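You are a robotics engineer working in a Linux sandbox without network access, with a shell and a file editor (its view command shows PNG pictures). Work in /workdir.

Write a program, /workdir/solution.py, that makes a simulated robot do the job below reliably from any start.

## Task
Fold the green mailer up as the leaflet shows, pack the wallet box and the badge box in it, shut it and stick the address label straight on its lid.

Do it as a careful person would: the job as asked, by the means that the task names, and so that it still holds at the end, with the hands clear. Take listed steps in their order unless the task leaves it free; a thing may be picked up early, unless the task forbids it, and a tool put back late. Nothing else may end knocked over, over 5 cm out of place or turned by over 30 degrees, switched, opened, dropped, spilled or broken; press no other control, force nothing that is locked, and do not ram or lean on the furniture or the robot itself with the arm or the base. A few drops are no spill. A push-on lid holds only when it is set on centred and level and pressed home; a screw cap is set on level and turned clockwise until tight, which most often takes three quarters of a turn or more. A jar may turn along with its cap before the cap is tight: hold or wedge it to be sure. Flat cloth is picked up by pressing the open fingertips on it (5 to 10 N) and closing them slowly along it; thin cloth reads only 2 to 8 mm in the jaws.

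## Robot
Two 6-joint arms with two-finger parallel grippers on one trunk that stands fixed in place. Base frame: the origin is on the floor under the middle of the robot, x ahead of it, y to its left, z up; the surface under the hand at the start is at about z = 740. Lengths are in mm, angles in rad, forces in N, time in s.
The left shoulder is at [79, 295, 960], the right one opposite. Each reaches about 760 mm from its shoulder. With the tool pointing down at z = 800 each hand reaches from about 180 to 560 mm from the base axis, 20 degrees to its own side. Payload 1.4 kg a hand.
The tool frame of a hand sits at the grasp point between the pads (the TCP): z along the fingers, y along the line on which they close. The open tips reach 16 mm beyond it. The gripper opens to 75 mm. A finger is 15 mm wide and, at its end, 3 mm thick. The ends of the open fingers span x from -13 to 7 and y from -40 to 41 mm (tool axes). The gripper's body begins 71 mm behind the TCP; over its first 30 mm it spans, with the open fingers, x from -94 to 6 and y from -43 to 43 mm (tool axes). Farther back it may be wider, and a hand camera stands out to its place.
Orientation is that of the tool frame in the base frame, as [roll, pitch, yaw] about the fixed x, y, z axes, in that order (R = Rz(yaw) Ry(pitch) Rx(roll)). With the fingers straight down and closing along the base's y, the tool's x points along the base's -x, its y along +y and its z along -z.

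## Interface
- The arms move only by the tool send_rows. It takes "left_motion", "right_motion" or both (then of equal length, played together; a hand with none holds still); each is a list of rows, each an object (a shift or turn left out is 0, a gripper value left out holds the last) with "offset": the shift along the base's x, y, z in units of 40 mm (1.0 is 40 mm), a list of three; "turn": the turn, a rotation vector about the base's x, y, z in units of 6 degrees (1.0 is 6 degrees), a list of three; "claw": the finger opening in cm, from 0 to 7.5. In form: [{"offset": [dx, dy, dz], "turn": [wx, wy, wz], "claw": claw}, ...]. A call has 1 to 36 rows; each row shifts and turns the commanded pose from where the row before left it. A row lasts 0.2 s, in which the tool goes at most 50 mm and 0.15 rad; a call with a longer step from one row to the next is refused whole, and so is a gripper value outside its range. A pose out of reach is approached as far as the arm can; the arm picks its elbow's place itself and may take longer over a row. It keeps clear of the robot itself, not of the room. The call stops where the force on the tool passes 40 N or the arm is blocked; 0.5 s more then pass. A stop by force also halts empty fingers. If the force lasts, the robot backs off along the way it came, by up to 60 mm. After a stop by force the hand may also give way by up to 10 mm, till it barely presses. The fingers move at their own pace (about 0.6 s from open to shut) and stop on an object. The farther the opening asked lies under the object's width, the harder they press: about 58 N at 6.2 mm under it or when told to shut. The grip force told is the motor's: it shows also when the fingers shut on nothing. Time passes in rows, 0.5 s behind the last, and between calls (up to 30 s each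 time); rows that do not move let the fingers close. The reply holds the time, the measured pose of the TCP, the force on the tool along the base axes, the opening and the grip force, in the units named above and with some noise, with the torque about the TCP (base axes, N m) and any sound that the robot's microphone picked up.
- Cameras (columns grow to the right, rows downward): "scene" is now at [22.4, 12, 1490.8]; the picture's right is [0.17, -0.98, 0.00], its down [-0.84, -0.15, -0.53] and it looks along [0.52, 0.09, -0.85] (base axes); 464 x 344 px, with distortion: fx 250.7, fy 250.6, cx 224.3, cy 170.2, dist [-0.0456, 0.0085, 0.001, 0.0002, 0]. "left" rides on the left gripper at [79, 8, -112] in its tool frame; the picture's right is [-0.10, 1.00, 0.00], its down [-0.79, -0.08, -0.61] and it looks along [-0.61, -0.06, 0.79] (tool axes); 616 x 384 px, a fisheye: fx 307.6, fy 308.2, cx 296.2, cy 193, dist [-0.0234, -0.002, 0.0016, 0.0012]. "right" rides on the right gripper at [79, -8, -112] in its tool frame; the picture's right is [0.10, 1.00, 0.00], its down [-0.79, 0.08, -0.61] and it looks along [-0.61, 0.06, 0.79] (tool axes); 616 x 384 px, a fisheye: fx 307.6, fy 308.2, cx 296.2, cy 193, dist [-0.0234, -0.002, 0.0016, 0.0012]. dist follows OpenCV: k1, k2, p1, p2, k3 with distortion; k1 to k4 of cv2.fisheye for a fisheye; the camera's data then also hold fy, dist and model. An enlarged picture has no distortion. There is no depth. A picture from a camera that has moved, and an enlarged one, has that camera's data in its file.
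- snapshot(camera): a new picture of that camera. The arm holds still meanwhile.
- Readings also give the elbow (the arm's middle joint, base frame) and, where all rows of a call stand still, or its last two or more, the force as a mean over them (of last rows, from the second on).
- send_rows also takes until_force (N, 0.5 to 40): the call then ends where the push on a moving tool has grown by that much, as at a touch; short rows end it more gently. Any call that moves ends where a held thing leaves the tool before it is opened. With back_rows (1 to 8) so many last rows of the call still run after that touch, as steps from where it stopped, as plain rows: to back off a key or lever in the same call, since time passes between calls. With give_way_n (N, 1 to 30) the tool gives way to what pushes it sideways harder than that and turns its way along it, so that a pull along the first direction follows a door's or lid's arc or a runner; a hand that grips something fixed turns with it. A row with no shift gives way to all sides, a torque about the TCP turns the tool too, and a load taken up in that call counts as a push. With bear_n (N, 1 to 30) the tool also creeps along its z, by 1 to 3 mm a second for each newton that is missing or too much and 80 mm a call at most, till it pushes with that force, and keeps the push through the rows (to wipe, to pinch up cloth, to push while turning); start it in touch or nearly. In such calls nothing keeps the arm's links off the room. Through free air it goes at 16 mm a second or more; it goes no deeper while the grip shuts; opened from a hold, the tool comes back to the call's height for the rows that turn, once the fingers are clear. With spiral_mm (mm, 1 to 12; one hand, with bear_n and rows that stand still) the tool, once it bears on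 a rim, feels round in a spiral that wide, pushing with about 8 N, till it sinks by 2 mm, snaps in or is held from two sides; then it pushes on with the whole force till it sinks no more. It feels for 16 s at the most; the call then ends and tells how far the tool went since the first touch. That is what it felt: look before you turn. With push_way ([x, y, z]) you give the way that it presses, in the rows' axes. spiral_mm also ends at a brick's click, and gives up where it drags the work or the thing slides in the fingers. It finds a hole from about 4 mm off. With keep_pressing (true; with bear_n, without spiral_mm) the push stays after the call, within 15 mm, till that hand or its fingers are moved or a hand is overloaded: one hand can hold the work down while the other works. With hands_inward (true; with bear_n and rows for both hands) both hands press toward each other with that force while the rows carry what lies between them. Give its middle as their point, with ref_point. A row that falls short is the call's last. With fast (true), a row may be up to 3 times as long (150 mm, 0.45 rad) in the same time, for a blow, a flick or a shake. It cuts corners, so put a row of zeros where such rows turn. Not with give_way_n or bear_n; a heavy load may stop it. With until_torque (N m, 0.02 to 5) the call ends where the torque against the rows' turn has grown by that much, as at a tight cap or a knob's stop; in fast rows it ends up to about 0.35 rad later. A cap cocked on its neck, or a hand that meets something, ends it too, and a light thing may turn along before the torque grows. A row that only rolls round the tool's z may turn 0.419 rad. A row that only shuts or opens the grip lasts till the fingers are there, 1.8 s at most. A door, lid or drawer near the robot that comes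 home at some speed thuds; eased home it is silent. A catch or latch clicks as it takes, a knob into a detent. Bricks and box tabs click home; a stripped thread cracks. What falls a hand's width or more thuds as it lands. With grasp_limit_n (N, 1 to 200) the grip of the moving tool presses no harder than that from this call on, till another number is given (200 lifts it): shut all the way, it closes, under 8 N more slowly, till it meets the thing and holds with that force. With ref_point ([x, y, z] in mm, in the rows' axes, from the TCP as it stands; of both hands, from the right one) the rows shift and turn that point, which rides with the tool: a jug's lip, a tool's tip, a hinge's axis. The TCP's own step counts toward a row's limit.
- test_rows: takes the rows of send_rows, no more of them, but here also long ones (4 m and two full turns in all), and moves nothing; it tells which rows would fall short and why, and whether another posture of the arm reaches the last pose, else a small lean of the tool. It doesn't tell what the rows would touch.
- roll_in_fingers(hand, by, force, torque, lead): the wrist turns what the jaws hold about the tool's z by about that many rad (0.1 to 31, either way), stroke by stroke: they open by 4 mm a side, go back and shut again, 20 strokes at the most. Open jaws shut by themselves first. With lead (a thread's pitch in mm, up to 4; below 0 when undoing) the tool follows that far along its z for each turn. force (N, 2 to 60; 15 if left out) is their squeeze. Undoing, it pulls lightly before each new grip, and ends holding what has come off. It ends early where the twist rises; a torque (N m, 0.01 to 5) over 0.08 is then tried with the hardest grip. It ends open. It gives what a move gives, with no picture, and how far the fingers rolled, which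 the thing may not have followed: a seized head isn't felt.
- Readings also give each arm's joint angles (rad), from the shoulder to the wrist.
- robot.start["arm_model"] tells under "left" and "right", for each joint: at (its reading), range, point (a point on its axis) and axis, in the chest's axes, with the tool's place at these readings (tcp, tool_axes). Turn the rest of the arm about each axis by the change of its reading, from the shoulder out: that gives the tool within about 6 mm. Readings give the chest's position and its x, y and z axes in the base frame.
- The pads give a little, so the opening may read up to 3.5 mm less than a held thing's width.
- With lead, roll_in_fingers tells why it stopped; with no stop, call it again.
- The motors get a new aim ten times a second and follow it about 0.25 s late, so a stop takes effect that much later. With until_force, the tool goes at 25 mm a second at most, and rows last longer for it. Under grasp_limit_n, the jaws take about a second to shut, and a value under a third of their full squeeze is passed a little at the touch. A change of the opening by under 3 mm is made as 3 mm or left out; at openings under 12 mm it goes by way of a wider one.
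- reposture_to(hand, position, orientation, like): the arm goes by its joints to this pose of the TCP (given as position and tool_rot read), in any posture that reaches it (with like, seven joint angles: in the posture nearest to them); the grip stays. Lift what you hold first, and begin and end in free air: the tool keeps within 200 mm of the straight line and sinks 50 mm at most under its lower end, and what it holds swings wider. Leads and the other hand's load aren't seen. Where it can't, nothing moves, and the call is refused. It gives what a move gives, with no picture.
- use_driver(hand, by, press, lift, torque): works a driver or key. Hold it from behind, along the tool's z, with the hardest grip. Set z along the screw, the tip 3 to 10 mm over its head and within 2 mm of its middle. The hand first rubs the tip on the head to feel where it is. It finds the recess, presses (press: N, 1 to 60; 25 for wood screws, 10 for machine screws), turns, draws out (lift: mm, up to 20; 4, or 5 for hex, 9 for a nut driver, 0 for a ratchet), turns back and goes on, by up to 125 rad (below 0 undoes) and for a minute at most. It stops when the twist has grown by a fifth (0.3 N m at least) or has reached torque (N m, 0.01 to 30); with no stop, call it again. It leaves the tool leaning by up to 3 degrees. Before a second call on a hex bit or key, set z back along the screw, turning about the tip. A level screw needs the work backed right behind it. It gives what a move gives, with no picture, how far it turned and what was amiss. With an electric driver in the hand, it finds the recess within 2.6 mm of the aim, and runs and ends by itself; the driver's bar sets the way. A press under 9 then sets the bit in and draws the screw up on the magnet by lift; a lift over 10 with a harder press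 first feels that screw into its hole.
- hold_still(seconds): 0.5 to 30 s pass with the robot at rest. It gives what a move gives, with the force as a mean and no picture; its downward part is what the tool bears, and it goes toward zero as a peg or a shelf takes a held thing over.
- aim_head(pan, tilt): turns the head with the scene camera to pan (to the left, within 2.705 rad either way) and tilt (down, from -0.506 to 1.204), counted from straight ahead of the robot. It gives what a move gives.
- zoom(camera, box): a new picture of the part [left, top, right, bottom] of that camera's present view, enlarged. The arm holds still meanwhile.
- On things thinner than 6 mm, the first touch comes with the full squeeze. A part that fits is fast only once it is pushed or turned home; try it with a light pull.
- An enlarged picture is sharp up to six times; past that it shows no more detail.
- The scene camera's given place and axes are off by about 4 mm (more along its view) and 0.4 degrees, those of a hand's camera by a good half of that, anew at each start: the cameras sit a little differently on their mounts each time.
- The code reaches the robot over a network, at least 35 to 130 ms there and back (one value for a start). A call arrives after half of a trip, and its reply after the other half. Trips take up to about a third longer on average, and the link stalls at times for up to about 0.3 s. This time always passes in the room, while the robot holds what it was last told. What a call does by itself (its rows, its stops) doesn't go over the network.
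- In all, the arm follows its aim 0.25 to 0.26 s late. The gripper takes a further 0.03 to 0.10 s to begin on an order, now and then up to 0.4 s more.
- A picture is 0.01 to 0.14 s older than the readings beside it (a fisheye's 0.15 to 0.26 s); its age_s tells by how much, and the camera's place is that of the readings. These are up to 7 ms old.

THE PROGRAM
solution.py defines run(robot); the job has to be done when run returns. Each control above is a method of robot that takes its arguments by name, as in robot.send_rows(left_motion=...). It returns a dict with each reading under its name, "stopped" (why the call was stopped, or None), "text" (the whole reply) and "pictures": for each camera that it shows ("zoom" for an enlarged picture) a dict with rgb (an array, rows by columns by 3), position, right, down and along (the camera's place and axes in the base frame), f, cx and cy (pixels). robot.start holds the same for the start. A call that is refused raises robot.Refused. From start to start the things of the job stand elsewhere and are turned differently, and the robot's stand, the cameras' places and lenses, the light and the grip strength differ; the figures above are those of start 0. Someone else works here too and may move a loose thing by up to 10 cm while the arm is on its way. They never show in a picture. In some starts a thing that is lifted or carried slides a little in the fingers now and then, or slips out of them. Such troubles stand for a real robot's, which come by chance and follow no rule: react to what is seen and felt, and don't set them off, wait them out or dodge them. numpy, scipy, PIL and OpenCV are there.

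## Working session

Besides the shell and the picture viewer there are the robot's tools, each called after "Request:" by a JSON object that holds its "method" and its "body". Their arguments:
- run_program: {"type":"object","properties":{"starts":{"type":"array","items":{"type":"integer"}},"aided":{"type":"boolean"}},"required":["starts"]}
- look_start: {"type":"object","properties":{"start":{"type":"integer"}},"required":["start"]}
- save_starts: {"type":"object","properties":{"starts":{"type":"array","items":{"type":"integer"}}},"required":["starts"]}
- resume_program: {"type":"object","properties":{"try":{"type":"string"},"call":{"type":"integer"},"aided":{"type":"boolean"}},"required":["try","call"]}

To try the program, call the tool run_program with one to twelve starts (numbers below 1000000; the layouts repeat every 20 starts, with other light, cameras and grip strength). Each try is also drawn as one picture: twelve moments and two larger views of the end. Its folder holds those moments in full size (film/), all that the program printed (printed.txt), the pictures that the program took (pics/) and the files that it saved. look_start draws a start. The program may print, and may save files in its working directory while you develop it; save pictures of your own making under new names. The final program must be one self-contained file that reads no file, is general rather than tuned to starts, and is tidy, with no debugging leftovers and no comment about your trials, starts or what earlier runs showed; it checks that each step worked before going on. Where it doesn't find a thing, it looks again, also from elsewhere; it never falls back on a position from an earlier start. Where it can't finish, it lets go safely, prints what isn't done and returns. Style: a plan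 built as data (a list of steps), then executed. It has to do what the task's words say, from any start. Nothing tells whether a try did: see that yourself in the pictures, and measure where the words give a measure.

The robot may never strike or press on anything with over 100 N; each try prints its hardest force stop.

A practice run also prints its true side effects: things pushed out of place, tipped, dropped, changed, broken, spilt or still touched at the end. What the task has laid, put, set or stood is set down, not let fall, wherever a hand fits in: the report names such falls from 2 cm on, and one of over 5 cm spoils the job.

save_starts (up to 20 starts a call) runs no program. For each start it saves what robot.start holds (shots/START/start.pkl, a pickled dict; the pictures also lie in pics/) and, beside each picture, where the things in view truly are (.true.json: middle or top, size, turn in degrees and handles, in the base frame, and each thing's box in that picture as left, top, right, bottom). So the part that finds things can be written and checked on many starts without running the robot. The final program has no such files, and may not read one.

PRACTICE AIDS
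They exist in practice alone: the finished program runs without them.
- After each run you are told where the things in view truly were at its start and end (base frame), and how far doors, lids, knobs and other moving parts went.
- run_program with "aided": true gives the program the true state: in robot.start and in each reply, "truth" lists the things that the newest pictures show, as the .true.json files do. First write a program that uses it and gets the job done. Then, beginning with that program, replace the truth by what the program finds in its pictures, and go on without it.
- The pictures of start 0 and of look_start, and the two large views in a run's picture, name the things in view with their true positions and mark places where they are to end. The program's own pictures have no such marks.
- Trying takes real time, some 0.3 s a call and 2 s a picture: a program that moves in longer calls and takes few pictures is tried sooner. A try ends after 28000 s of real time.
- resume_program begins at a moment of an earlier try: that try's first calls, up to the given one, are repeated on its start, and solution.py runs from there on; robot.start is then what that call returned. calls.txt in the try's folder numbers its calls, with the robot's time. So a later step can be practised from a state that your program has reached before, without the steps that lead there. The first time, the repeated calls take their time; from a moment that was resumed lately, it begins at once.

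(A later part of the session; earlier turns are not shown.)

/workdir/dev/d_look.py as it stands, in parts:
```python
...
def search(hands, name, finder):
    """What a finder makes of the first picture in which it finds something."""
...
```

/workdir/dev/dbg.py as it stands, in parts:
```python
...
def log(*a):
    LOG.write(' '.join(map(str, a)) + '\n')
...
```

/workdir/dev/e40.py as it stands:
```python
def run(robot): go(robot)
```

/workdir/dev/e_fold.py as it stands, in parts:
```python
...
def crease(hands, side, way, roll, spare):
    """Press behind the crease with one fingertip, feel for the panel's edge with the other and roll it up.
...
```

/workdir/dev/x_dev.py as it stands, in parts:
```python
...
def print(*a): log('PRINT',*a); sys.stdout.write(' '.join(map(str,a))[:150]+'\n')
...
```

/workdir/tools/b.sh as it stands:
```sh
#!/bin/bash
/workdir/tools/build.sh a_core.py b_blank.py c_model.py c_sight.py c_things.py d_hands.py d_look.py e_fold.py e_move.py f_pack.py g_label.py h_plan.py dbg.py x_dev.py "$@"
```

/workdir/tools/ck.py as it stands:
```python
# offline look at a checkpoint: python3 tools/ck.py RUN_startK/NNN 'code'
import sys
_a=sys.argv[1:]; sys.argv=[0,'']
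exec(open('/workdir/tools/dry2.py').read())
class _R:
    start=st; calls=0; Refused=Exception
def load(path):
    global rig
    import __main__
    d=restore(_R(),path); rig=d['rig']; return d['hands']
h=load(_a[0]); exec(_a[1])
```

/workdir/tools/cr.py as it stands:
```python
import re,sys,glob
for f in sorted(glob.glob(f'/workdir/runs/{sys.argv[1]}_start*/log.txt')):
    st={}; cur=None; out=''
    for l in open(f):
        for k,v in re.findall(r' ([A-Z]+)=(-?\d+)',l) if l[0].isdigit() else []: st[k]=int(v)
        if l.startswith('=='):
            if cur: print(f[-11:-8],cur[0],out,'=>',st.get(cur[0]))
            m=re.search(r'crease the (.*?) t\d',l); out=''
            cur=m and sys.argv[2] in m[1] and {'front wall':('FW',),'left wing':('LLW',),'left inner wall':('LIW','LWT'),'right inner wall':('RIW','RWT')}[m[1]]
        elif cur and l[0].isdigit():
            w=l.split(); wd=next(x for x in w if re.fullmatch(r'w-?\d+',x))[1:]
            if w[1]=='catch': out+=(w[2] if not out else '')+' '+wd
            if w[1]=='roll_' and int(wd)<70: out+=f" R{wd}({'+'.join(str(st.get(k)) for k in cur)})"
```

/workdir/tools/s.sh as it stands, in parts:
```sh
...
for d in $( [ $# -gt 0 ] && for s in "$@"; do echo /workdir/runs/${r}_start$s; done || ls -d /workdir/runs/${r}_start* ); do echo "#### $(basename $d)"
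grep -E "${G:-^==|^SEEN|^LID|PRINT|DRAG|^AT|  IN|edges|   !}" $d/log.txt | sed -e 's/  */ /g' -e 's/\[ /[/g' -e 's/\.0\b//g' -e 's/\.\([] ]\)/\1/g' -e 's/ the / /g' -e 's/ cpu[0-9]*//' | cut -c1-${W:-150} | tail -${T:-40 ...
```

```bash
cd /workdir
c(){ sed -e 's/  */ /g' -e 's/\.0\b//g' -e 's/ the / /g' -e 's/ cpu[0-9]*//' -e 's/\[ /[/g' -e 's/\.\([] ]\)/\1/g' -e 's/ [A-Z]\{1,3\}=[-0-9]*\( \|$\)/ /g' -e 's/ [A-Z]\{2,3\}=[-0-9]*\( \|$\)/ /g' | cut -c1-${1:-125}; }; sed -n '/^== .*lay the label/,$p' runs/099_start108/log.txt | grep -v -E 'PRINT' | head -22 | c 105; echo; grep -B2 -A1 -E '! (75|163) ' runs/099_start107/log.txt | grep -v '!' | c 80;  grep -B1 -A1 -E '! 89 ' runs/099_start118/log.txt | grep -v '!' | c 80
```

```text
== 518 lay label on lid t1831
 need take label to lid 1.12
 need hold label down 1.22
 ! 522 ['stopped in row 18 (right hand): force on tool passed its limit at 40 N (the readings are from af
522 take_ r 74,164,80 m0,0,0 f0,0,0 w1 
523 clear r 103,138,100 m-1,-1,2 f1,-2,1 w1 
SEEN [411 -10] -114 [410, -12, 741] -114 fit 18
AT address label [554 -135] -67 [2 2] -0.2 0
 IN address label [56.4 180.6 75 ] 47 0 [815, 816]
== 531 lay label on lid t0
 need take label to lid 1.12
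 need hold label down 1.22
535 settl r 100,138,71 m0,2,2 f0,-1,1 w28 
536 settl r 98,141,74 m2,-1,-1 f0,0,0 w28 
537 take_ r 76,165,79 m0,-3,-4 f0,0,0 w0 
538 take_ r 61,178,146 m0,-3,-1 f1,-2,1 w0 
540 aim_l r 11,-29,100 m1,0,-1 f0,0,0 w0 
541 settl r 11,-28,98 m1,0,1 f0,0,0 w0 
542 settl r 12,-29,98 m0,1,1 f0,0,0 w0 
543 settl r 11,-29,96 m1,0,3 f0,0,0 w0 
545 aim_l r 13,-18,96 m0,-1,3 f-1,0,0 w0 
546 settl r 14,-19,97 m-1,-1,2 f-1,0,0 w0 

73 set_d l 44,-80,8 m1,-2,0 f0,2,-20 w74 
74 catch l 45,-68,5 m0,-8,1 f0,2,-14 w46 M=[310,194,741]-82
75 catch l 45,-77,5 m0,0,0 f0,0,0 w65 M=[311,195,742]-82
--
SEEN BW=77? [416 26] -94 [414, 27, 742] -94 fit 6
 need swing front wall up 0.76
163 swing l -116,-94,16 m0,0,0 f0,0,0 w36 M=[415,28,742]-94 
88 catch l -33,-70,5 m3,-7,1 f0,0,-17 w47 M=[335,19,741]-75
89 catch l -33,-78,6 m0,0,0 f0,0,0 w61 M=[336,19,742]-75
```

```bash
cd /workdir && c(){ sed -e 's/  */ /g' -e 's/\.0\b//g' -e 's/ the / /g' -e 's/ cpu[0-9]*//' -e 's/\[ /[/g' -e 's/\.\([] ]\)/\1/g' -e 's/ [A-Z]\{1,3\}=[-0-9]*\( \|$\)/ /g' -e 's/ [A-Z]\{2,3\}=[-0-9]*\( \|$\)/ /g' | cut -c1-${1:-125}; }; grep edges runs/099_start118/log.txt; sed -n '/^546 settl/,$p' runs/099_start108/log.txt | grep -v -E 'settl|PRINT' | head -19 | c 150; grep -E '^== .*(label|press the lid)|^LID|IN ' runs/099_start10{3,8}/log.txt | cut -d: -f2 | c 90
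```

```text
edges 200.0 562.0 leaflet [668. -94.] -99
549 aim_l r 9,-22,107 m4,1,-8 f2,-1,0 w0 
554 lay_l r 12,-21,73 m1,-2,-7 f0,0,0 w0 TF=94
 ! 556 ['left hand out of reach, approached as far as arm can: row 3 (row 3: arm would meet other arm; short by 6 mm and 0 rad)']
557 clear l 6,14,120 m0,2,0 f0,0,0 w52 
SEEN [394 -9] -115 [393, -11, 741] -115 fit 18
 IN address label [452.9 72.2 193 ] -66 91 [889, 976]
== 561 lay label on lid t0
 need take label to lid 0.76
 need hold label down 1.21
563 aim_l r 12,-28,109 m0,0,1 f0,0,0 w0 M=[393,-11,741]-115 
SEEN [394 -9] -115 [393, -11, 741] -115 fit 18
 IN wallet box [-362.8 -72.3 9 ] -37 0 [740, 758]
 IN wallet box [-5.2 11.9 12 ] 1 0 [743, 761]
 IN badge box [3.8 11.1 29 ] 0 0 [761, 778]
LID L=75(72) F=90(103) [374 -10] -106 [383, -10, 741] -106 fit 20
== 564 press lid home t1877
LID [374 -10] -106 [383, -10, 741] -106 fit 17
== 574 lay label on lid t1915
 IN address label [11 -2.2 62 ] -3 1 [801, 803]
== 596 smooth label down t0
 IN address label [11 -2 60] -2 3 [798, 802]
 IN wallet box [-3.3 9.9 12 ] 1 0 [743, 761]
 IN badge box [-0.3 8 29 ] 0 0 [761, 778]
LID L=78(73) F=90(102) [412 -10] -115 [410, -12, 741] -114 fit 21
== 508 press lid home t1790
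LID [411 -10] -114 [410, -12, 741] -114 fit 10
== 518 lay label on lid t1831
 IN address label [56.4 180.6 75 ] 47 0 [815, 816]
== 531 lay label on lid t0
 IN address label [452.9 72.2 193 ] -66 91 [889, 976]
== 561 lay label on lid t0
```

```bash
cd /workdir
tools/b.sh e40.py; ls runs/099_start101/4[5-9]*.pkl | xargs -n1 basename | tr '\n' ' '; python3 tools/ck.py 099_start101/$(ls runs/099_start101/4*.pkl | grep -v x | tail -1 | xargs basename | cut -c1-3) "
print(h.mailer.place[:2,3].round(),yaw_of(h.mailer.place).round(),{k:v.frame[:2,3].round() for k,v in h.things.items()})
act=STEPS['fold the flap'].act
for p in ((410,10,-90),(380,10,-90),(380,50,-90),(350,50,-90),(380,70,-80),(350,90,-80),(380,110,-70)):
    print(p,round(float(Rehearsal(h,flat(*p)).room_for(*act)),2),clearance(h,np.array(p,float)).round(),round(float(Rehearsal(h,h.mailer.place).room_for(drag,flat(*p))),2))
RATE[0]=True
Rehearsal(h,h.mailer.place).room_for(drag,flat(380,50,-90))
" 2>&1 | tail -20 | cut -c1-150
```

```text
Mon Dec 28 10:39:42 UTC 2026
461.pkl 475.pkl 489.pkl 490.pkl 491.pkl 492.pkl 493x.pkl [411. 185.] -61.0 {'leaflet': array([692., -18.]), 'feeder': array([ 487., -231.])}
(410, 10, -90) 1.27 62.0 -0.01
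(380, 10, -90) 1.18 75.0 -0.01
(380, 50, -90) 1.03 108.0 -0.15
(350, 50, -90) 1.41 110.0 -0.38
(380, 70, -80) 0.97 125.0 -0.01
(350, 90, -80) 1.27 97.0 -0.01
(380, 110, -70) -0.36 115.0 -0.01
  rate left 0 1.13
     lean45 az-151 J6:1.13 left wing#0:1.58
     lean45 az-161 J6:1.39 left wing#0:1.58
     lean45 az-170 left wing#0:1.58 J6:1.61
     lean45 az-180 left wing#0:1.58 J6:1.85
  rate right 0 -0.15
     lean45 az29 J4:-0.01 right wing#2:1.41
     lean45 az19 J6:1.24 right wing#2:1.41
     lean45 az10 J6:0.51 right wing#2:1.41
     lean45 az0 J6:-0.15 right wing#2:1.41
```

```bash
cd /workdir && cat tools/full.py | cut -c1-200; ls shots | tr '\n' ' '; grep -h '^edges' runs/09*/log.txt | head -20 | tr '\n' ';'; grep -n 'feeder' dev/[a-h]_*.py | cut -c1-140
```

```text
NEAR=[248,200,188,188,188,200,200,200,256,184,244,196,292,192,288,196,248,200,192,188]
LEFT=[610,614,442,606,554,542,498,574,658,538,554,506,490,550,594,486,498,566,550,502]
def come_over(*a): return np.eye(4)
def full(n,upto=99):
    l=LAY[n]; L,F=feeder(n); rng=np.random.default_rng(n)
    th={'feeder':F,'leaflet':block('leaflet',flat(max(NEAR[n]+390,l[3]+297)+60,l[4],-90),(430,120,290))}
    for k,p in zip(GOODS,(l[6:8],l[8:10])): th[k]=block(k,flat(*p,rng.uniform(0,180)),GOODS[k])
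    h=H(*l[3:6],{},th); h.near=NEAR[n]; h.left=LEFT[n]; h.label=L; out=[]; t=time.time()
    def go(f,*a):
        r=Rehearsal(h,h.mailer.place); s=r.room_for(f,*a); return r,s
    for i,(w,s) in enumerate(STEPS.items()):
        if i==0 or i>upto: continue
        for rep in range(2 if 'stand' in w else 1):
            if 'slide' in w and s.done(h,0): out.append('-'); continue
            if rep and s.done(h,0): continue
            if s.place:
                r,_=go(make_room,s.place,*s.act); p=r.mailer.place
                if np.linalg.norm(gap(p,h.mailer.place))>0.01: out.append(f'>({p[0,3]:.0f},{p[1,3]:.0f},{yaw_of(p):.0f}|{r.room:.1f}|{clearance(h,between(h.mailer.place,p,6)).min():.0f})'); h.mailer=r
            r,sc=go(*s.act); out.append(short(w)[:1].lower()+short(w)[2:]+f'{int(10*sc)}'+'!!'*bool(sc<0.3))
            if 'slide' in w: h.things=r.things; out.append(str(h.things[s.act[1]].frame[:2,3].astype(int)))
            if 'pack' in w: h.floor+=18; h.things.pop(s.act[1])
            if 'press the lid' in w: h.floor=WALL
            if 'lay the' in w: h.label=h.mailer.place@ON_LID
            a=dict(AFTER.get(w,{}))
            if 'stand' in w: a[s.act[1]]=r.mailer.angles[s.act[1]]*0.97
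            h.mailer=h.mailer.folded(a)
    print(n,' '.join(out),f'{time.time()-t:.0f}s',flush=True)
0 1 10 11 12 13 14 15 16 17 18 19 2 3 4 5 6 7 8 9 edges 244.0 558.0 leaflet [768. 114.] -78;edges 200.0 546.0 leaflet [736.  -2.] -87;edges 256.0 658.0 leaflet [784. 170.] -87;edges 244.0 578.0 leaflet [768. 170.] -93;edges 188.0 606.0 leaflet [692. -18.] -84;edges 188.0 470.0 leaflet [640. -66.] -90;edges 188.0 606.0 leaflet [664.  78.] -90;edges 184.0 546.0 leaflet [652. -34.] -78;edges 200.0 646.0 leaflet [736. 106.] -93;edges 248.0 654.0 leaflet [776. 162.] -87;edges 192.0 550.0 leaflet [676. -30.] -84;edges 200.0 562.0 leaflet [668. -94.] -99;edges 192.0 494.0 leaflet [ 668. -114.] -96;dev/d_look.py:76:    hands.things["feeder"] = block("feeder", hands.label @ pose((0, 40, -FEEDER[2])), FEEDER)
dev/d_look.py:81:        if "feeder" in hands.things:
dev/d_look.py:82:            hide(view, block("feeder", hands.things["feeder"].frame, np.add(FEEDER, 16)).corners())
dev/g_label.py:41:        picking = best_pitch(hands, hands.label, paths, np.max(widths, 0), ("feeder",))
dev/g_label.py:50:    """Pinch the label's free end and peel it off the feeder."""
```

```bash
cd /workdir && for s in 100 101 103 107 108 118; do python3 - $s <<'E'
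import re,sys
st={};cur=None;o=''
for l in open(f'/workdir/runs/099_start{sys.argv[1]}/log.txt'):
    if l.startswith('=='):
        m=re.search(r'fold the (\w)\w+ (\w)\w+ ear',l); cur=m and (m[1]+m[2]).upper(); n=0
    elif l[0].isdigit():
        new=dict(re.findall(r' ([A-Z]+)=(-?\d+)',l)); st|=new
        if cur and l.split()[1]=='push':
            n+=1
            if n==1: o+=f" {cur}:{st.get(cur+'E')}/{new.get(cur[1]+'W','?')} z{l.split()[3].split(',')[2]}"
print(sys.argv[1],o)
E
done
```

```text
100  LF:127/78 z18 LB:124/71 z22 RF:129/77 z21 RB:115/38 z23 RB:132/53 z32
101  LF:124/79 z19 LB:132/67 z26 RF:125/78 z19 RB:129/69 z29
103  LF:126/78 z19 LB:127/68 z24 RF:126/76 z22 RB:129/66 z27
107  LF:126/79 z22 LB:126/71 z23 RF:127/77 z21 RB:133/70 z26
108  LF:125/79 z17 LB:127/71 z22 RF:127/77 z22 RB:129/67 z27
118  LF:126/80 z17 LB:133/70 z23 RF:127/78 z22 RB:132/69 z24
```

```bash
cd /workdir && wc -l dev/*.py && ls tools
```

```text
   466 dev/a_core.py
   378 dev/a_core_v1.py
   155 dev/b_blank.py
   200 dev/c_model.py
   142 dev/c_sight.py
    88 dev/c_things.py
    42 dev/cal_dev.py
   208 dev/d_hands.py
   200 dev/d_look.py
    50 dev/dbg.py
    24 dev/e1.py
    33 dev/e10.py
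    37 dev/e11.py
    14 dev/e12.py
    40 dev/e13.py
    29 dev/e14.py
     7 dev/e15.py
     8 dev/e16.py
    25 dev/e17.py
     9 dev/e18.py
    20 dev/e19.py
    34 dev/e2.py
    13 dev/e20.py
    17 dev/e21.py
     8 dev/e22.py
     3 dev/e23.py
    25 dev/e24.py
    12 dev/e25.py
    11 dev/e26.py
    25 dev/e27.py
    19 dev/e28.py
    11 dev/e29.py
    27 dev/e3.py
     5 dev/e30.py
    10 dev/e31.py
     7 dev/e32.py
     5 dev/e33.py
    15 dev/e34.py
    16 dev/e35.py
    19 dev/e36.py
    22 dev/e37.py
    23 dev/e38.py
    51 dev/e4.py
     1 dev/e40.py
    42 dev/e41.py
    51 dev/e42.py
    38 dev/e43.py
    30 dev/e5.py
    36 dev/e6.py
    34 dev/e7.py
    25 dev/e8.py
    24 dev/e9.py
   341 dev/e_fold.py
   117 dev/e_move.py
   206 dev/f_pack.py
   119 dev/g_label.py
   123 dev/h_plan.py
    29 dev/kin0.py
    55 dev/lib0.py
    66 dev/old_bear.py
    13 dev/old_clamp.py
   120 dev/x_dev.py
    27 dev/x_help.py
  4050 total
b.sh
build.sh
calfit.py
calgls.py
calmodel.py
ck.py
cr.py
dry.py
dry2.py
env.py
fric.py
full.py
geom.py
l.sh
lab.py
m.sh
mont.py
rect.py
s.sh
t.sh
t3.py
t4.py
t5.py
tab.py
tint.py
```

```bash
cd /workdir && cat dev/a_core.py
```

```text
import copy
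import re
from itertools import product
from typing import NamedTuple

import numpy as np
import cv2
from scipy.sparse.csgraph import dijkstra
from scipy.spatial.distance import cdist
from scipy.spatial.transform import Rotation

SIDES = ("left", "right")
TABLE = 740.0
UP = np.array([0.0, 0.0, 1.0])
TIP = np.array([1.5, 0.0, 16.0])


class Trouble(Exception):
    """A step could not be done or did not work."""


# ---------------------------------------------------------------- poses

def unit(v):
    v = np.asarray(v, float)
    return v / np.linalg.norm(v, axis=-1, keepdims=True)


def spin(axis, angle):
    """Rotation matrices about a unit axis (rad)."""
    x, y, z = axis
    k, angle = np.array([[0, -z, y], [z, 0, -x], [-y, x, 0]]), np.asarray(angle)[..., None, None]
    return np.eye(3) + np.sin(angle) * k + (1 - np.cos(angle)) * (k @ k)


def turn(axis, degrees):
    return spin(unit(axis), np.radians(degrees))


def from_vector(v):
    size = np.linalg.norm(v)
    return spin(np.asarray(v) / size, size) if size > 1e-12 else np.eye(3)


def to_vector(rot):
    return cv2.Rodrigues(np.ascontiguousarray(rot))[0].ravel() if np.trace(rot) < 2.9 else \
        np.array([rot[2, 1] - rot[1, 2], rot[0, 2] - rot[2, 0], rot[1, 0] - rot[0, 1]]) \
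        * (0.5 + (3 - np.trace(rot)) / 12)


def pose(place=(0, 0, 0), rot=np.eye(3)):
    t = np.zeros(np.broadcast_shapes(np.shape(place)[:-1], np.shape(rot)[:-2]) + (4, 4))
    t[..., :3, :3], t[..., :3, 3], t[..., 3, 3] = rot, place, 1
    return t


def holding(rot, own, place):
    """The poses with these rotations that put a point of their own at a place."""
    return pose(place - (rot @ np.asarray(own, float)[..., None])[..., 0], rot)


def about(point, axis, degrees):
    """The motion that turns about a line."""
    return holding(turn(axis, degrees), point, point)


def flat(x, y, yaw, z=TABLE):
    return pose(np.stack(np.broadcast_arrays(x, y, z), -1), turn(UP, yaw))


def yaw_of(t):
    return np.degrees(np.arctan2(t[1, 0], t[0, 0]))


def wrap(degrees, period=360.0):
    return (degrees + period / 2) % period - period / 2


def inv(t):
    return holding(np.swapaxes(t[..., :3, :3], -1, -2), t[..., :3, 3], 0)


def carry(t, points):
    points = np.asarray(points, float)
    shift = t[..., :3, 3] if points.ndim == 1 or t.ndim == 2 else t[..., None, :3, 3]
    return points @ np.swapaxes(t[..., :3, :3], -1, -2) + shift


def gap(a, b):
    """Shift and turn that take pose a to pose b."""
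    return np.r_[b[:3, 3] - a[:3, 3], to_vector(b[:3, :3] @ a[:3, :3].T)]


def nudged(t, d):
    return pose(t[:3, 3] + d[:3], from_vector(d[3:]) @ t[:3, :3])


def pointing(along=-UP, face=(-1, 0, 0)):
    """Tool rotations from the way the fingers point and the way the camera side faces."""
    z = unit(along)
    x = unit(face - (face * z).sum(-1, keepdims=True) * z)
    return np.stack(np.broadcast_arrays(x, np.cross(z, x), z), -1)


def hand(tip, along=-UP, face=(-1, 0, 0)):
    return holding(pointing(along, face), TIP, tip)


def raised(t, height):
    return pose((0, 0, height)) @ t


# ---------------------------------------------------------------- one arm

class Arm:
    """Kinematics of one arm, with what is known of its joint errors and friction."""

    JOINTS = [0, 1, 3, 4, 5, 6]
    LINKS, CRANK, WRIST = (20.0, 264.0, 252.14, 74.1), np.radians(13.77), np.array([-44.0, 0.0, -166.3])
    STIFFNESS = np.array([80, 80, 80, 10, 10, 10]) * 1000.0
    PLAY = np.radians([0.23, 0.13, 0.14, 0.15, 0.16, 0.27])
    DROOP = np.radians([0, 0, 0, 0.28, 0.12, 0.08])
    # The errors: joint offsets (6), the foot's shift and turn (6), the camera mount's (6), the amount of play.
    USUAL = np.r_[np.zeros(18), 1.0]
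    SPREAD = np.r_[np.radians([0.8, 0.8, 0.8, 2.5, 1.5, 3]), 4, 4, 2.5, np.radians([0.45, 0.45, 0.01]),
                   [1.0] * 3, np.radians([0.15] * 3), 0.35]

    def __init__(self, start, side):
        model, chest = start["arm_model"][side], np.array(start["chest position"])
        self.side = side
        self.sign = 1 if side == "left" else -1
        self.zero = np.array(model["at"])[self.JOINTS]
        self.limits = np.array(model["range"])[self.JOINTS]
        self.points = np.array(model["point"])[self.JOINTS] + chest
        self.axes = np.array([unit(a) for a in np.array(model["axis"])[self.JOINTS]])
        self.home = pose(model["tcp"] + chest, Rotation.from_matrix(np.transpose(model["tool_axes"])).as_matrix())
        joints = self.chain(np.zeros(6))[1]
        self.shoulder = np.r_[joints[0, :2], joints[1, 2]]
        self.errors = self.USUAL.copy()
        self.lag = np.radians([[0.35, 0.85, 0.75, 0.8, 0.65, 0.4]] * 2)
        self.way = np.zeros(6)
        self.command, self.adrift = None, False
        self.read(start)
        self.restart()
        self.mount = inv(self.reading) @ View(start["pictures"][side]).pose

    def read(self, reply):
        rot = Rotation.from_euler("xyz", reply[self.side + "_tool_rot"]).as_matrix()
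        self.reading = pose(reply[self.side + "_position"], rot)
        self.q = self.solve(self.reading)[0]
        self.command = self.reading if self.command is None else self.command
        self.wound = self.solve(self.command)[0] - self.q
        self.slack = np.tanh(self.wound / (0.6 * self.lag.mean(0)))
        self.width = reply[self.side + "_width"]
        self.posture = list(reply[self.side + "_joint angles"])
        self.felt = np.array(reply[self.side + "_contact_force"])

    def chain(self, q):
        """The tool's pose, and a point and the direction of each joint's axis."""
        rot, shift = np.eye(3), np.zeros(3)
        points, axes = np.empty((6, 3)), np.empty((6, 3))
        for i in range(6):
            points[i], axes[i] = rot @ self.points[i] + shift, rot @ self.axes[i]
            rot = rot @ spin(self.axes[i], q[i] - self.zero[i])
            shift = points[i] - rot @ self.points[i]
        return pose(shift, rot) @ self.home, points, axes

    def solve(self, target):
        """Joint angles for tool poses, and how far (rad) they stay from their ends."""
        x, z = target[..., :3, 0], target[..., :3, 2]
        wrist = carry(target, self.WRIST) - self.shoulder
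        heading = np.arctan2(wrist[..., 1], wrist[..., 0])
        out = np.stack([np.cos(heading), np.sin(heading), 0 * heading], -1)
        pitch = np.arctan2((z * out).sum(-1), z[..., 2]) % (2 * np.pi)
        swing = np.arccos(np.clip(self.sign * (z * np.cross(out, UP)).sum(-1), -1, 1))
        under = np.cos(pitch)[..., None] * out - np.sin(pitch)[..., None] * UP
        roll = np.arctan2(self.sign * (x * np.cross(under, z)).sum(-1), (x * under).sum(-1))
        offset, upper, fore, last = self.LINKS
        r = np.hypot(wrist[..., 0], wrist[..., 1]) - offset - last * np.sin(pitch)
        h = wrist[..., 2] - last * np.cos(pitch)
        bend = np.arccos(np.clip((r * r + h * h - upper**2 - fore**2) / (2 * upper * fore), -1, 1))
        lean = np.arctan2(r, h) - np.arctan2(fore * np.sin(bend), upper + fore * np.cos(bend))
        q = np.stack([-self.sign * heading, lean, bend + self.CRANK, pitch - lean - bend - self.CRANK, swing, roll], -1)
        return q, np.minimum(np.minimum(q - self.limits[:, 0], self.limits[:, 1] - q).min(-1), bend - 0.3)

    def forward(self, q):
        """Tool poses for joint angles, and the places of shoulder, elbow, knuckle, wrist and wrist motor."""
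        out = np.stack([np.cos(q[..., 0]), -self.sign * np.sin(q[..., 0]), 0 * q[..., 0]], -1)

        def link(pitch):
            return np.sin(pitch)[..., None] * out + np.cos(pitch)[..., None] * UP

        pitch, swing, roll = q[..., 1:4].sum(-1), q[..., 4:5], self.sign * q[..., 5:6]
        under = link(pitch + np.pi / 2)
        steps = [out, link(q[..., 1]), link(q[..., 1] + q[..., 2] - self.CRANK), link(pitch), under]
        joints = self.shoulder + np.cumsum(np.stack(steps, -2) * np.r_[self.LINKS, -55][:, None], -2)
        z = np.sin(swing) * link(pitch) + self.sign * np.cos(swing) * np.cross(out, UP)
        rot = pointing(z, np.cos(roll) * under + np.sin(roll) * np.cross(under, z))
        return holding(rot, self.WRIST, joints[..., 3, :]), joints

    def weight(self, q):
        """Rough gravity torque on each joint (N m)."""
        tool, points, axes = self.chain(q)
        masses = np.array([1.3, 1.0, 0.45, 0.4, 0.7])[:, None]
        middles = np.vstack([(points[1:4] + points[2:5]) / 2, points[5], carry(tool, (-35, 0, -95))])
        levers = [((middles[max(j - 1, 0):] - points[j]) * masses[max(j - 1, 0):]).sum(0) for j in range(6)]
        return (axes * np.cross(levers, (0, 0, -0.00981))).sum(1)

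    def true_joints(self, q, slack, errors):
        return q + errors[:6] + self.DROOP * np.tanh(self.weight(q) / 0.1) - errors[18] * self.PLAY * slack

    def foot(self, errors):
        """The motion from where the arm is said to be mounted to where it is."""
        return nudged(pose(self.points[0]), errors[6:12]) @ pose(-self.points[0])

    def true_tool(self, q, slack, errors):
        return self.foot(errors) @ self.chain(self.true_joints(q, slack, errors))[0]

    def tool(self):
        """Where the tool truly is."""
        return self.true_tool(self.q, self.slack, self.errors)

    def tip(self):
        return carry(self.tool(), TIP)

    def lens(self, errors=None):
        """The camera's pose in the tool frame."""
        return nudged(self.mount, (self.errors if errors is None else errors)[12:18])

    def miss(self):
        """From where the fingertips are to where they are wanted."""
        return carry(self.aim, TIP) - self.tip()

    def push(self):
        """The force that the fingertips exert, from how far the joints are wound up."""
        wound = self.wound - np.clip(self.wound, -self.lag[0], self.lag[1]) * 0.9
        tool, points, axes = self.chain(self.q)
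        levers = np.cross(axes, carry(tool, TIP) - points)
        return np.linalg.lstsq(levers / self.STIFFNESS[:, None], wound, rcond=None)[0]

    def row(self, target, force):
        """The row that takes the tool to a true pose, allowing for friction, play and a wanted push."""
        q, room = self.solve(inv(self.foot(self.errors)) @ target)
        if room < -0.25:
            raise Trouble(f"the {self.side} hand can't reach {np.round(target[:3, 3])}")
        self.way = np.clip(self.way + (q - self.aim_q) / np.radians(0.15), -1, 1)
        self.aim, self.aim_q, self.wanted = target, q, force
        wind = self.way * np.where(self.way > 0, self.lag[1], self.lag[0]) + self.load
        tool, points, axes = self.chain(q)
        wind += np.cross(axes, carry(tool, TIP) - points) @ force / self.STIFFNESS
        motors = 2 * q - self.true_joints(q, np.tanh(wind / (0.6 * self.lag.mean(0))), self.errors) + wind
        motors = np.clip(motors, self.limits[:, 0] + 0.02, self.limits[:, 1] - 0.02)
        step = gap(self.command, self.chain(motors)[0])
        step /= max(1, np.linalg.norm(step[:3]) / 49, np.linalg.norm(step[3:]) / 0.148)
        self.command = nudged(self.command, step)
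        return {"offset": (step[:3] / 40).tolist(), "turn": (np.degrees(step[3:]) / 6).tolist()}

    def learn_friction(self):
        """After a move through free air: note how far each joint trails."""
        trail = self.wound - self.load
        for j in np.flatnonzero(np.abs(self.way) == 1):
            k = int(self.way[j] > 0)
            self.lag[k, j] += 0.3 * (np.clip(trail[j] * self.way[j], 0, 0.03) - self.lag[k, j])

    def restart(self):
        """Plan on from where the tool is."""
        self.aim_q = self.true_joints(self.q, self.slack, self.errors)
        self.aim = self.tool()
        self.load, self.wanted, self.claw = np.zeros(6), np.zeros(3), self.width


# ---------------------------------------------------------------- pictures

class View:
    """A picture with its camera."""

    def __init__(self, picture):
        self.rgb = np.asarray(picture["rgb"])
        axes = np.column_stack([picture["right"], picture["down"], picture["along"]])
        self.pose = pose(picture["position"], Rotation.from_matrix(axes).as_matrix())
        self.focal = np.array([picture["f"], picture.get("fy", picture["f"])], float)
        self.centre = np.array([picture["cx"], picture["cy"]], float)
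        self.model, self.dist = picture.get("model"), picture.get("dist")
        self.hidden = np.zeros(self.rgb.shape[:2], np.uint8)

    def project(self, points, camera=None):
        q = carry(inv(self.pose if camera is None else camera), points)
        d = self.dist
        if self.model == "fisheye":
            r = np.hypot(q[..., 0], q[..., 1]) + 1e-9
            t = np.minimum(np.arctan2(r, q[..., 2]), 1.6)
            xy = q[..., :2] * (t * (1 + d[0] * t**2 + d[1] * t**4 + d[2] * t**6 + d[3] * t**8) / r)[..., None]
        else:
            xy = q[..., :2] / np.maximum(q[..., 2:], 1.0)
            if self.model == "radial":
                x, y = xy[..., 0], xy[..., 1]
                r2 = x * x + y * y
                k = 1 + d[0] * r2 + d[1] * r2**2 + d[4] * r2**3
                xy = np.stack([x * k + 2 * d[2] * x * y + d[3] * (r2 + 2 * x * x),
                               y * k + d[2] * (r2 + 2 * y * y) + 2 * d[3] * x * y], -1)
        return xy * self.focal + self.centre

    def colours(self, blur=0.7):
        """The picture as floats, with what the hands hide blanked out."""
        image = cv2.GaussianBlur(self.rgb.astype(np.float32), (0, 0), blur)
        image[self.hidden > 0] = np.nan
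        return image

    def from_above(self, frame, xs, ys, z=0.0):
        """The picture laid out on a plane of a frame; rows follow ys and columns xs."""
        x, y = np.meshgrid(xs, ys)
        return sample(self.colours(), self.project(carry(frame, np.stack([x, y, 0 * x + z], -1))))


def sample(image, at):
    at = np.clip(at, -9, 9999).astype(np.float32)
    return cv2.remap(image, at[..., 0], at[..., 1], cv2.INTER_LINEAR,
                     borderMode=cv2.BORDER_CONSTANT, borderValue=(np.nan,) * 4)


def greenness(image):
    return (image[..., 1] - image[..., 0]) / (image.sum(-1) + 30)


# ---------------------------------------------------------------- both arms

class Mark(NamedTuple):
    """A tool pose to go to, with the opening and the push wanted there and the least rows to take."""
    tool: np.ndarray
    claw: float = None
    force: tuple = (0, 0, 0)
    rows: int = 1
    gradual: bool = False


class Rig:
    """Moves the arms along true poses and takes pictures."""

    def __init__(self, robot):
        self.robot = robot
        self.arms = {side: Arm(robot.start, side) for side in SIDES}
        self.heard = ""
        self.head_error, self.pan = np.eye(4), None

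    def note(self, reply):
        for arm in self.arms.values():
            if arm.side + "_position" in reply:
                arm.read(reply)
        self.heard += "".join(line for line in reply["text"].lower().splitlines() if "click" in line)
        return reply

    def move(self, paths, step=30.0, slips=0, **options):
        """Take each named hand through its marks, at most step mm a row; the hands reach their marks together.

        A call ends where something slides out of the jaws; so many slips are part of the move, which then goes on."""
        paths = {side: [mark if isinstance(mark, Mark) else Mark(mark) for mark in path]
                 for side, path in paths.items()}
        rows, states, heading_for = {side: [] for side in paths}, {side: [] for side in paths}, []
        for index, marks in enumerate(zip(*paths.values())):
            legs = [(self.arms[side], mark) for side, mark in zip(paths, marks)]
            shifts = [gap(arm.aim @ pose(TIP), mark.tool @ pose(TIP)) for arm, mark in legs]
            count = max(max(np.linalg.norm(d[:3]) / step, np.linalg.norm(d[3:]) / min(0.11, step / 150), mark.rows)
                        for d, (_, mark) in zip(shifts, legs))
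            shares = np.linspace(0, 1, int(np.ceil(count)) + 1)[1:]
            heading_for += [index] * len(shares)
            for d, (arm, mark) in zip(shifts, legs):
                tip, force, claw = arm.aim @ pose(TIP), arm.wanted, arm.claw
                for share in shares:
                    row = arm.row(nudged(tip, d * share) @ pose(-TIP), force + (mark.force - force) * share)
                    if mark.claw is not None:
                        arm.claw = claw + (mark.claw - claw) * (share if mark.gradual else 1)
                        row["claw"] = arm.claw / 10
                    rows[arm.side].append(row)
                    states[arm.side].append((arm.command, arm.aim, arm.aim_q, arm.wanted))
        for first in range(0, len(heading_for), 36):
            motions = {side + "_motion": rows[side][first:first + 36] for side in rows}
            reply = self.note(self.robot.send_rows(**motions, **options))
            short = re.search(r"out of reach.*?row (\d+).*", reply["text"])
            if short and not reply["stopped"]:
                for side in paths:
                    arm = self.arms[side]
                    arm.command, arm.aim, arm.aim_q, arm.wanted = states[side][first + int(short[1]) - 1]
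                    arm.adrift = True
                    arm.read(reply)
                raise Trouble("a move went " + short[0])
            if reply["stopped"]:
                holds = {side: Mark(arm.aim, force=arm.wanted, rows=4) for side, arm in self.arms.items()}
                for arm in self.arms.values():
                    arm.command, arm.adrift = arm.reading, True
                    arm.read(reply)
                    arm.restart()
                slip = re.search(r"row (\d+).*left the tool", reply["stopped"])
                if not (slip and slips):
                    raise Trouble("a move was " + reply["stopped"])
                rest = {side: path[heading_for[first + int(slip[1]) - 1]:] for side, path in paths.items()}
                count = len(next(iter(rest.values())))
                return self.move({side: [hold] * count for side, hold in holds.items()} | rest, step, slips - 1, **options)

    def follow(self, paths, step=9.0, every_way=False, **options):
        """Push through marks against a load, harder or softer than they say as a hand trails or leads."""
        more = {side: np.zeros(3) for side in paths}
        for marks in zip(*paths.values()):
            ways = [np.asarray(mark.force) / (np.linalg.norm(mark.force) + 1e-9) for mark in marks]
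            heeded = [np.eye(3) if every_way else np.outer(way, way) for way in ways]
            for _ in range(4):
                self.move({side: [mark._replace(force=mark.force + heed @ more[side])]
                           for side, mark, heed in zip(paths, marks, heeded)}, step, **options)
                trails = [heed @ self.arms[side].miss() for side, heed in zip(paths, heeded)]
                for side, heed, trail in zip(paths, heeded, trails):
                    more[side] = heed @ more[side] + 0.13 * trail
                    more[side] /= max(1, np.linalg.norm(more[side]) / 4)
                if max(np.linalg.norm(trail) if every_way else trail @ way for trail, way in zip(trails, ways)) < 4:
                    break

    def anchor(self, side):
        """In free air: a stop leaves the commanded pose unknown, so name one."""
        arm = self.arms[side]
        try:
            reply = self.robot.reposture_to(
                hand=side, position=arm.reading[:3, 3].tolist(), like=arm.posture,
                orientation=Rotation.from_matrix(arm.reading[:3, :3]).as_euler("xyz").tolist())
        except self.robot.Refused:
            return
        arm.command, arm.adrift = arm.reading, False
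        self.note(reply)
        arm.restart()

    def wait(self, seconds):
        self.note(self.robot.hold_still(seconds=seconds))

    def settle(self, side, within=1.2, tries=3):
        """In free air: bring the fingertips closer to their aim."""
        arm = self.arms[side]
        for _ in range(tries):
            if np.linalg.norm(arm.miss()) < within:
                break
            short = arm.aim_q - arm.true_joints(arm.q, arm.slack, arm.errors)
            turn_back = (np.abs(short) > np.radians(0.12)) & (short * arm.way <= 0)
            arm.way[turn_back] = np.sign(short[turn_back]) * 0.8
            arm.load = np.where(turn_back, 0, arm.load + short * (short * arm.way > 0))
            self.move({side: [arm.aim]})

    def aim_head(self, pan):
        if pan != self.pan:
            self.note(self.robot.aim_head(pan=pan, tilt=1.05))
            self.pan = pan

    def look(self, camera):
        view = View(self.note(self.robot.snapshot(camera=camera))["pictures"][camera])
        view.camera, view.told = camera, view.pose
        if camera == "scene":
            view.pose, self.scene = view.pose @ self.head_error, view
        else:
            view.pose = self.arms[camera].tool() @ self.arms[camera].lens()
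        return view

    def zoom(self, view, points, margin=6):
        """An enlarged picture of the part of a view that holds the points."""
        at, size = view.project(points), np.array(view.rgb.shape[1::-1], float)
        low, high = at.min(0) - margin, at.max(0) + margin
        half = size * np.clip(((high - low) / size).max(), 1 / 6, 1) / 2
        middle = np.clip((low + high) / 2, half, size - half)
        reply = self.robot.zoom(camera=view.camera, box=np.r_[middle - half, middle + half].tolist())
        close = View(reply["pictures"]["zoom"])
        close.pose = view.pose @ inv(view.told) @ close.pose
        return close
```

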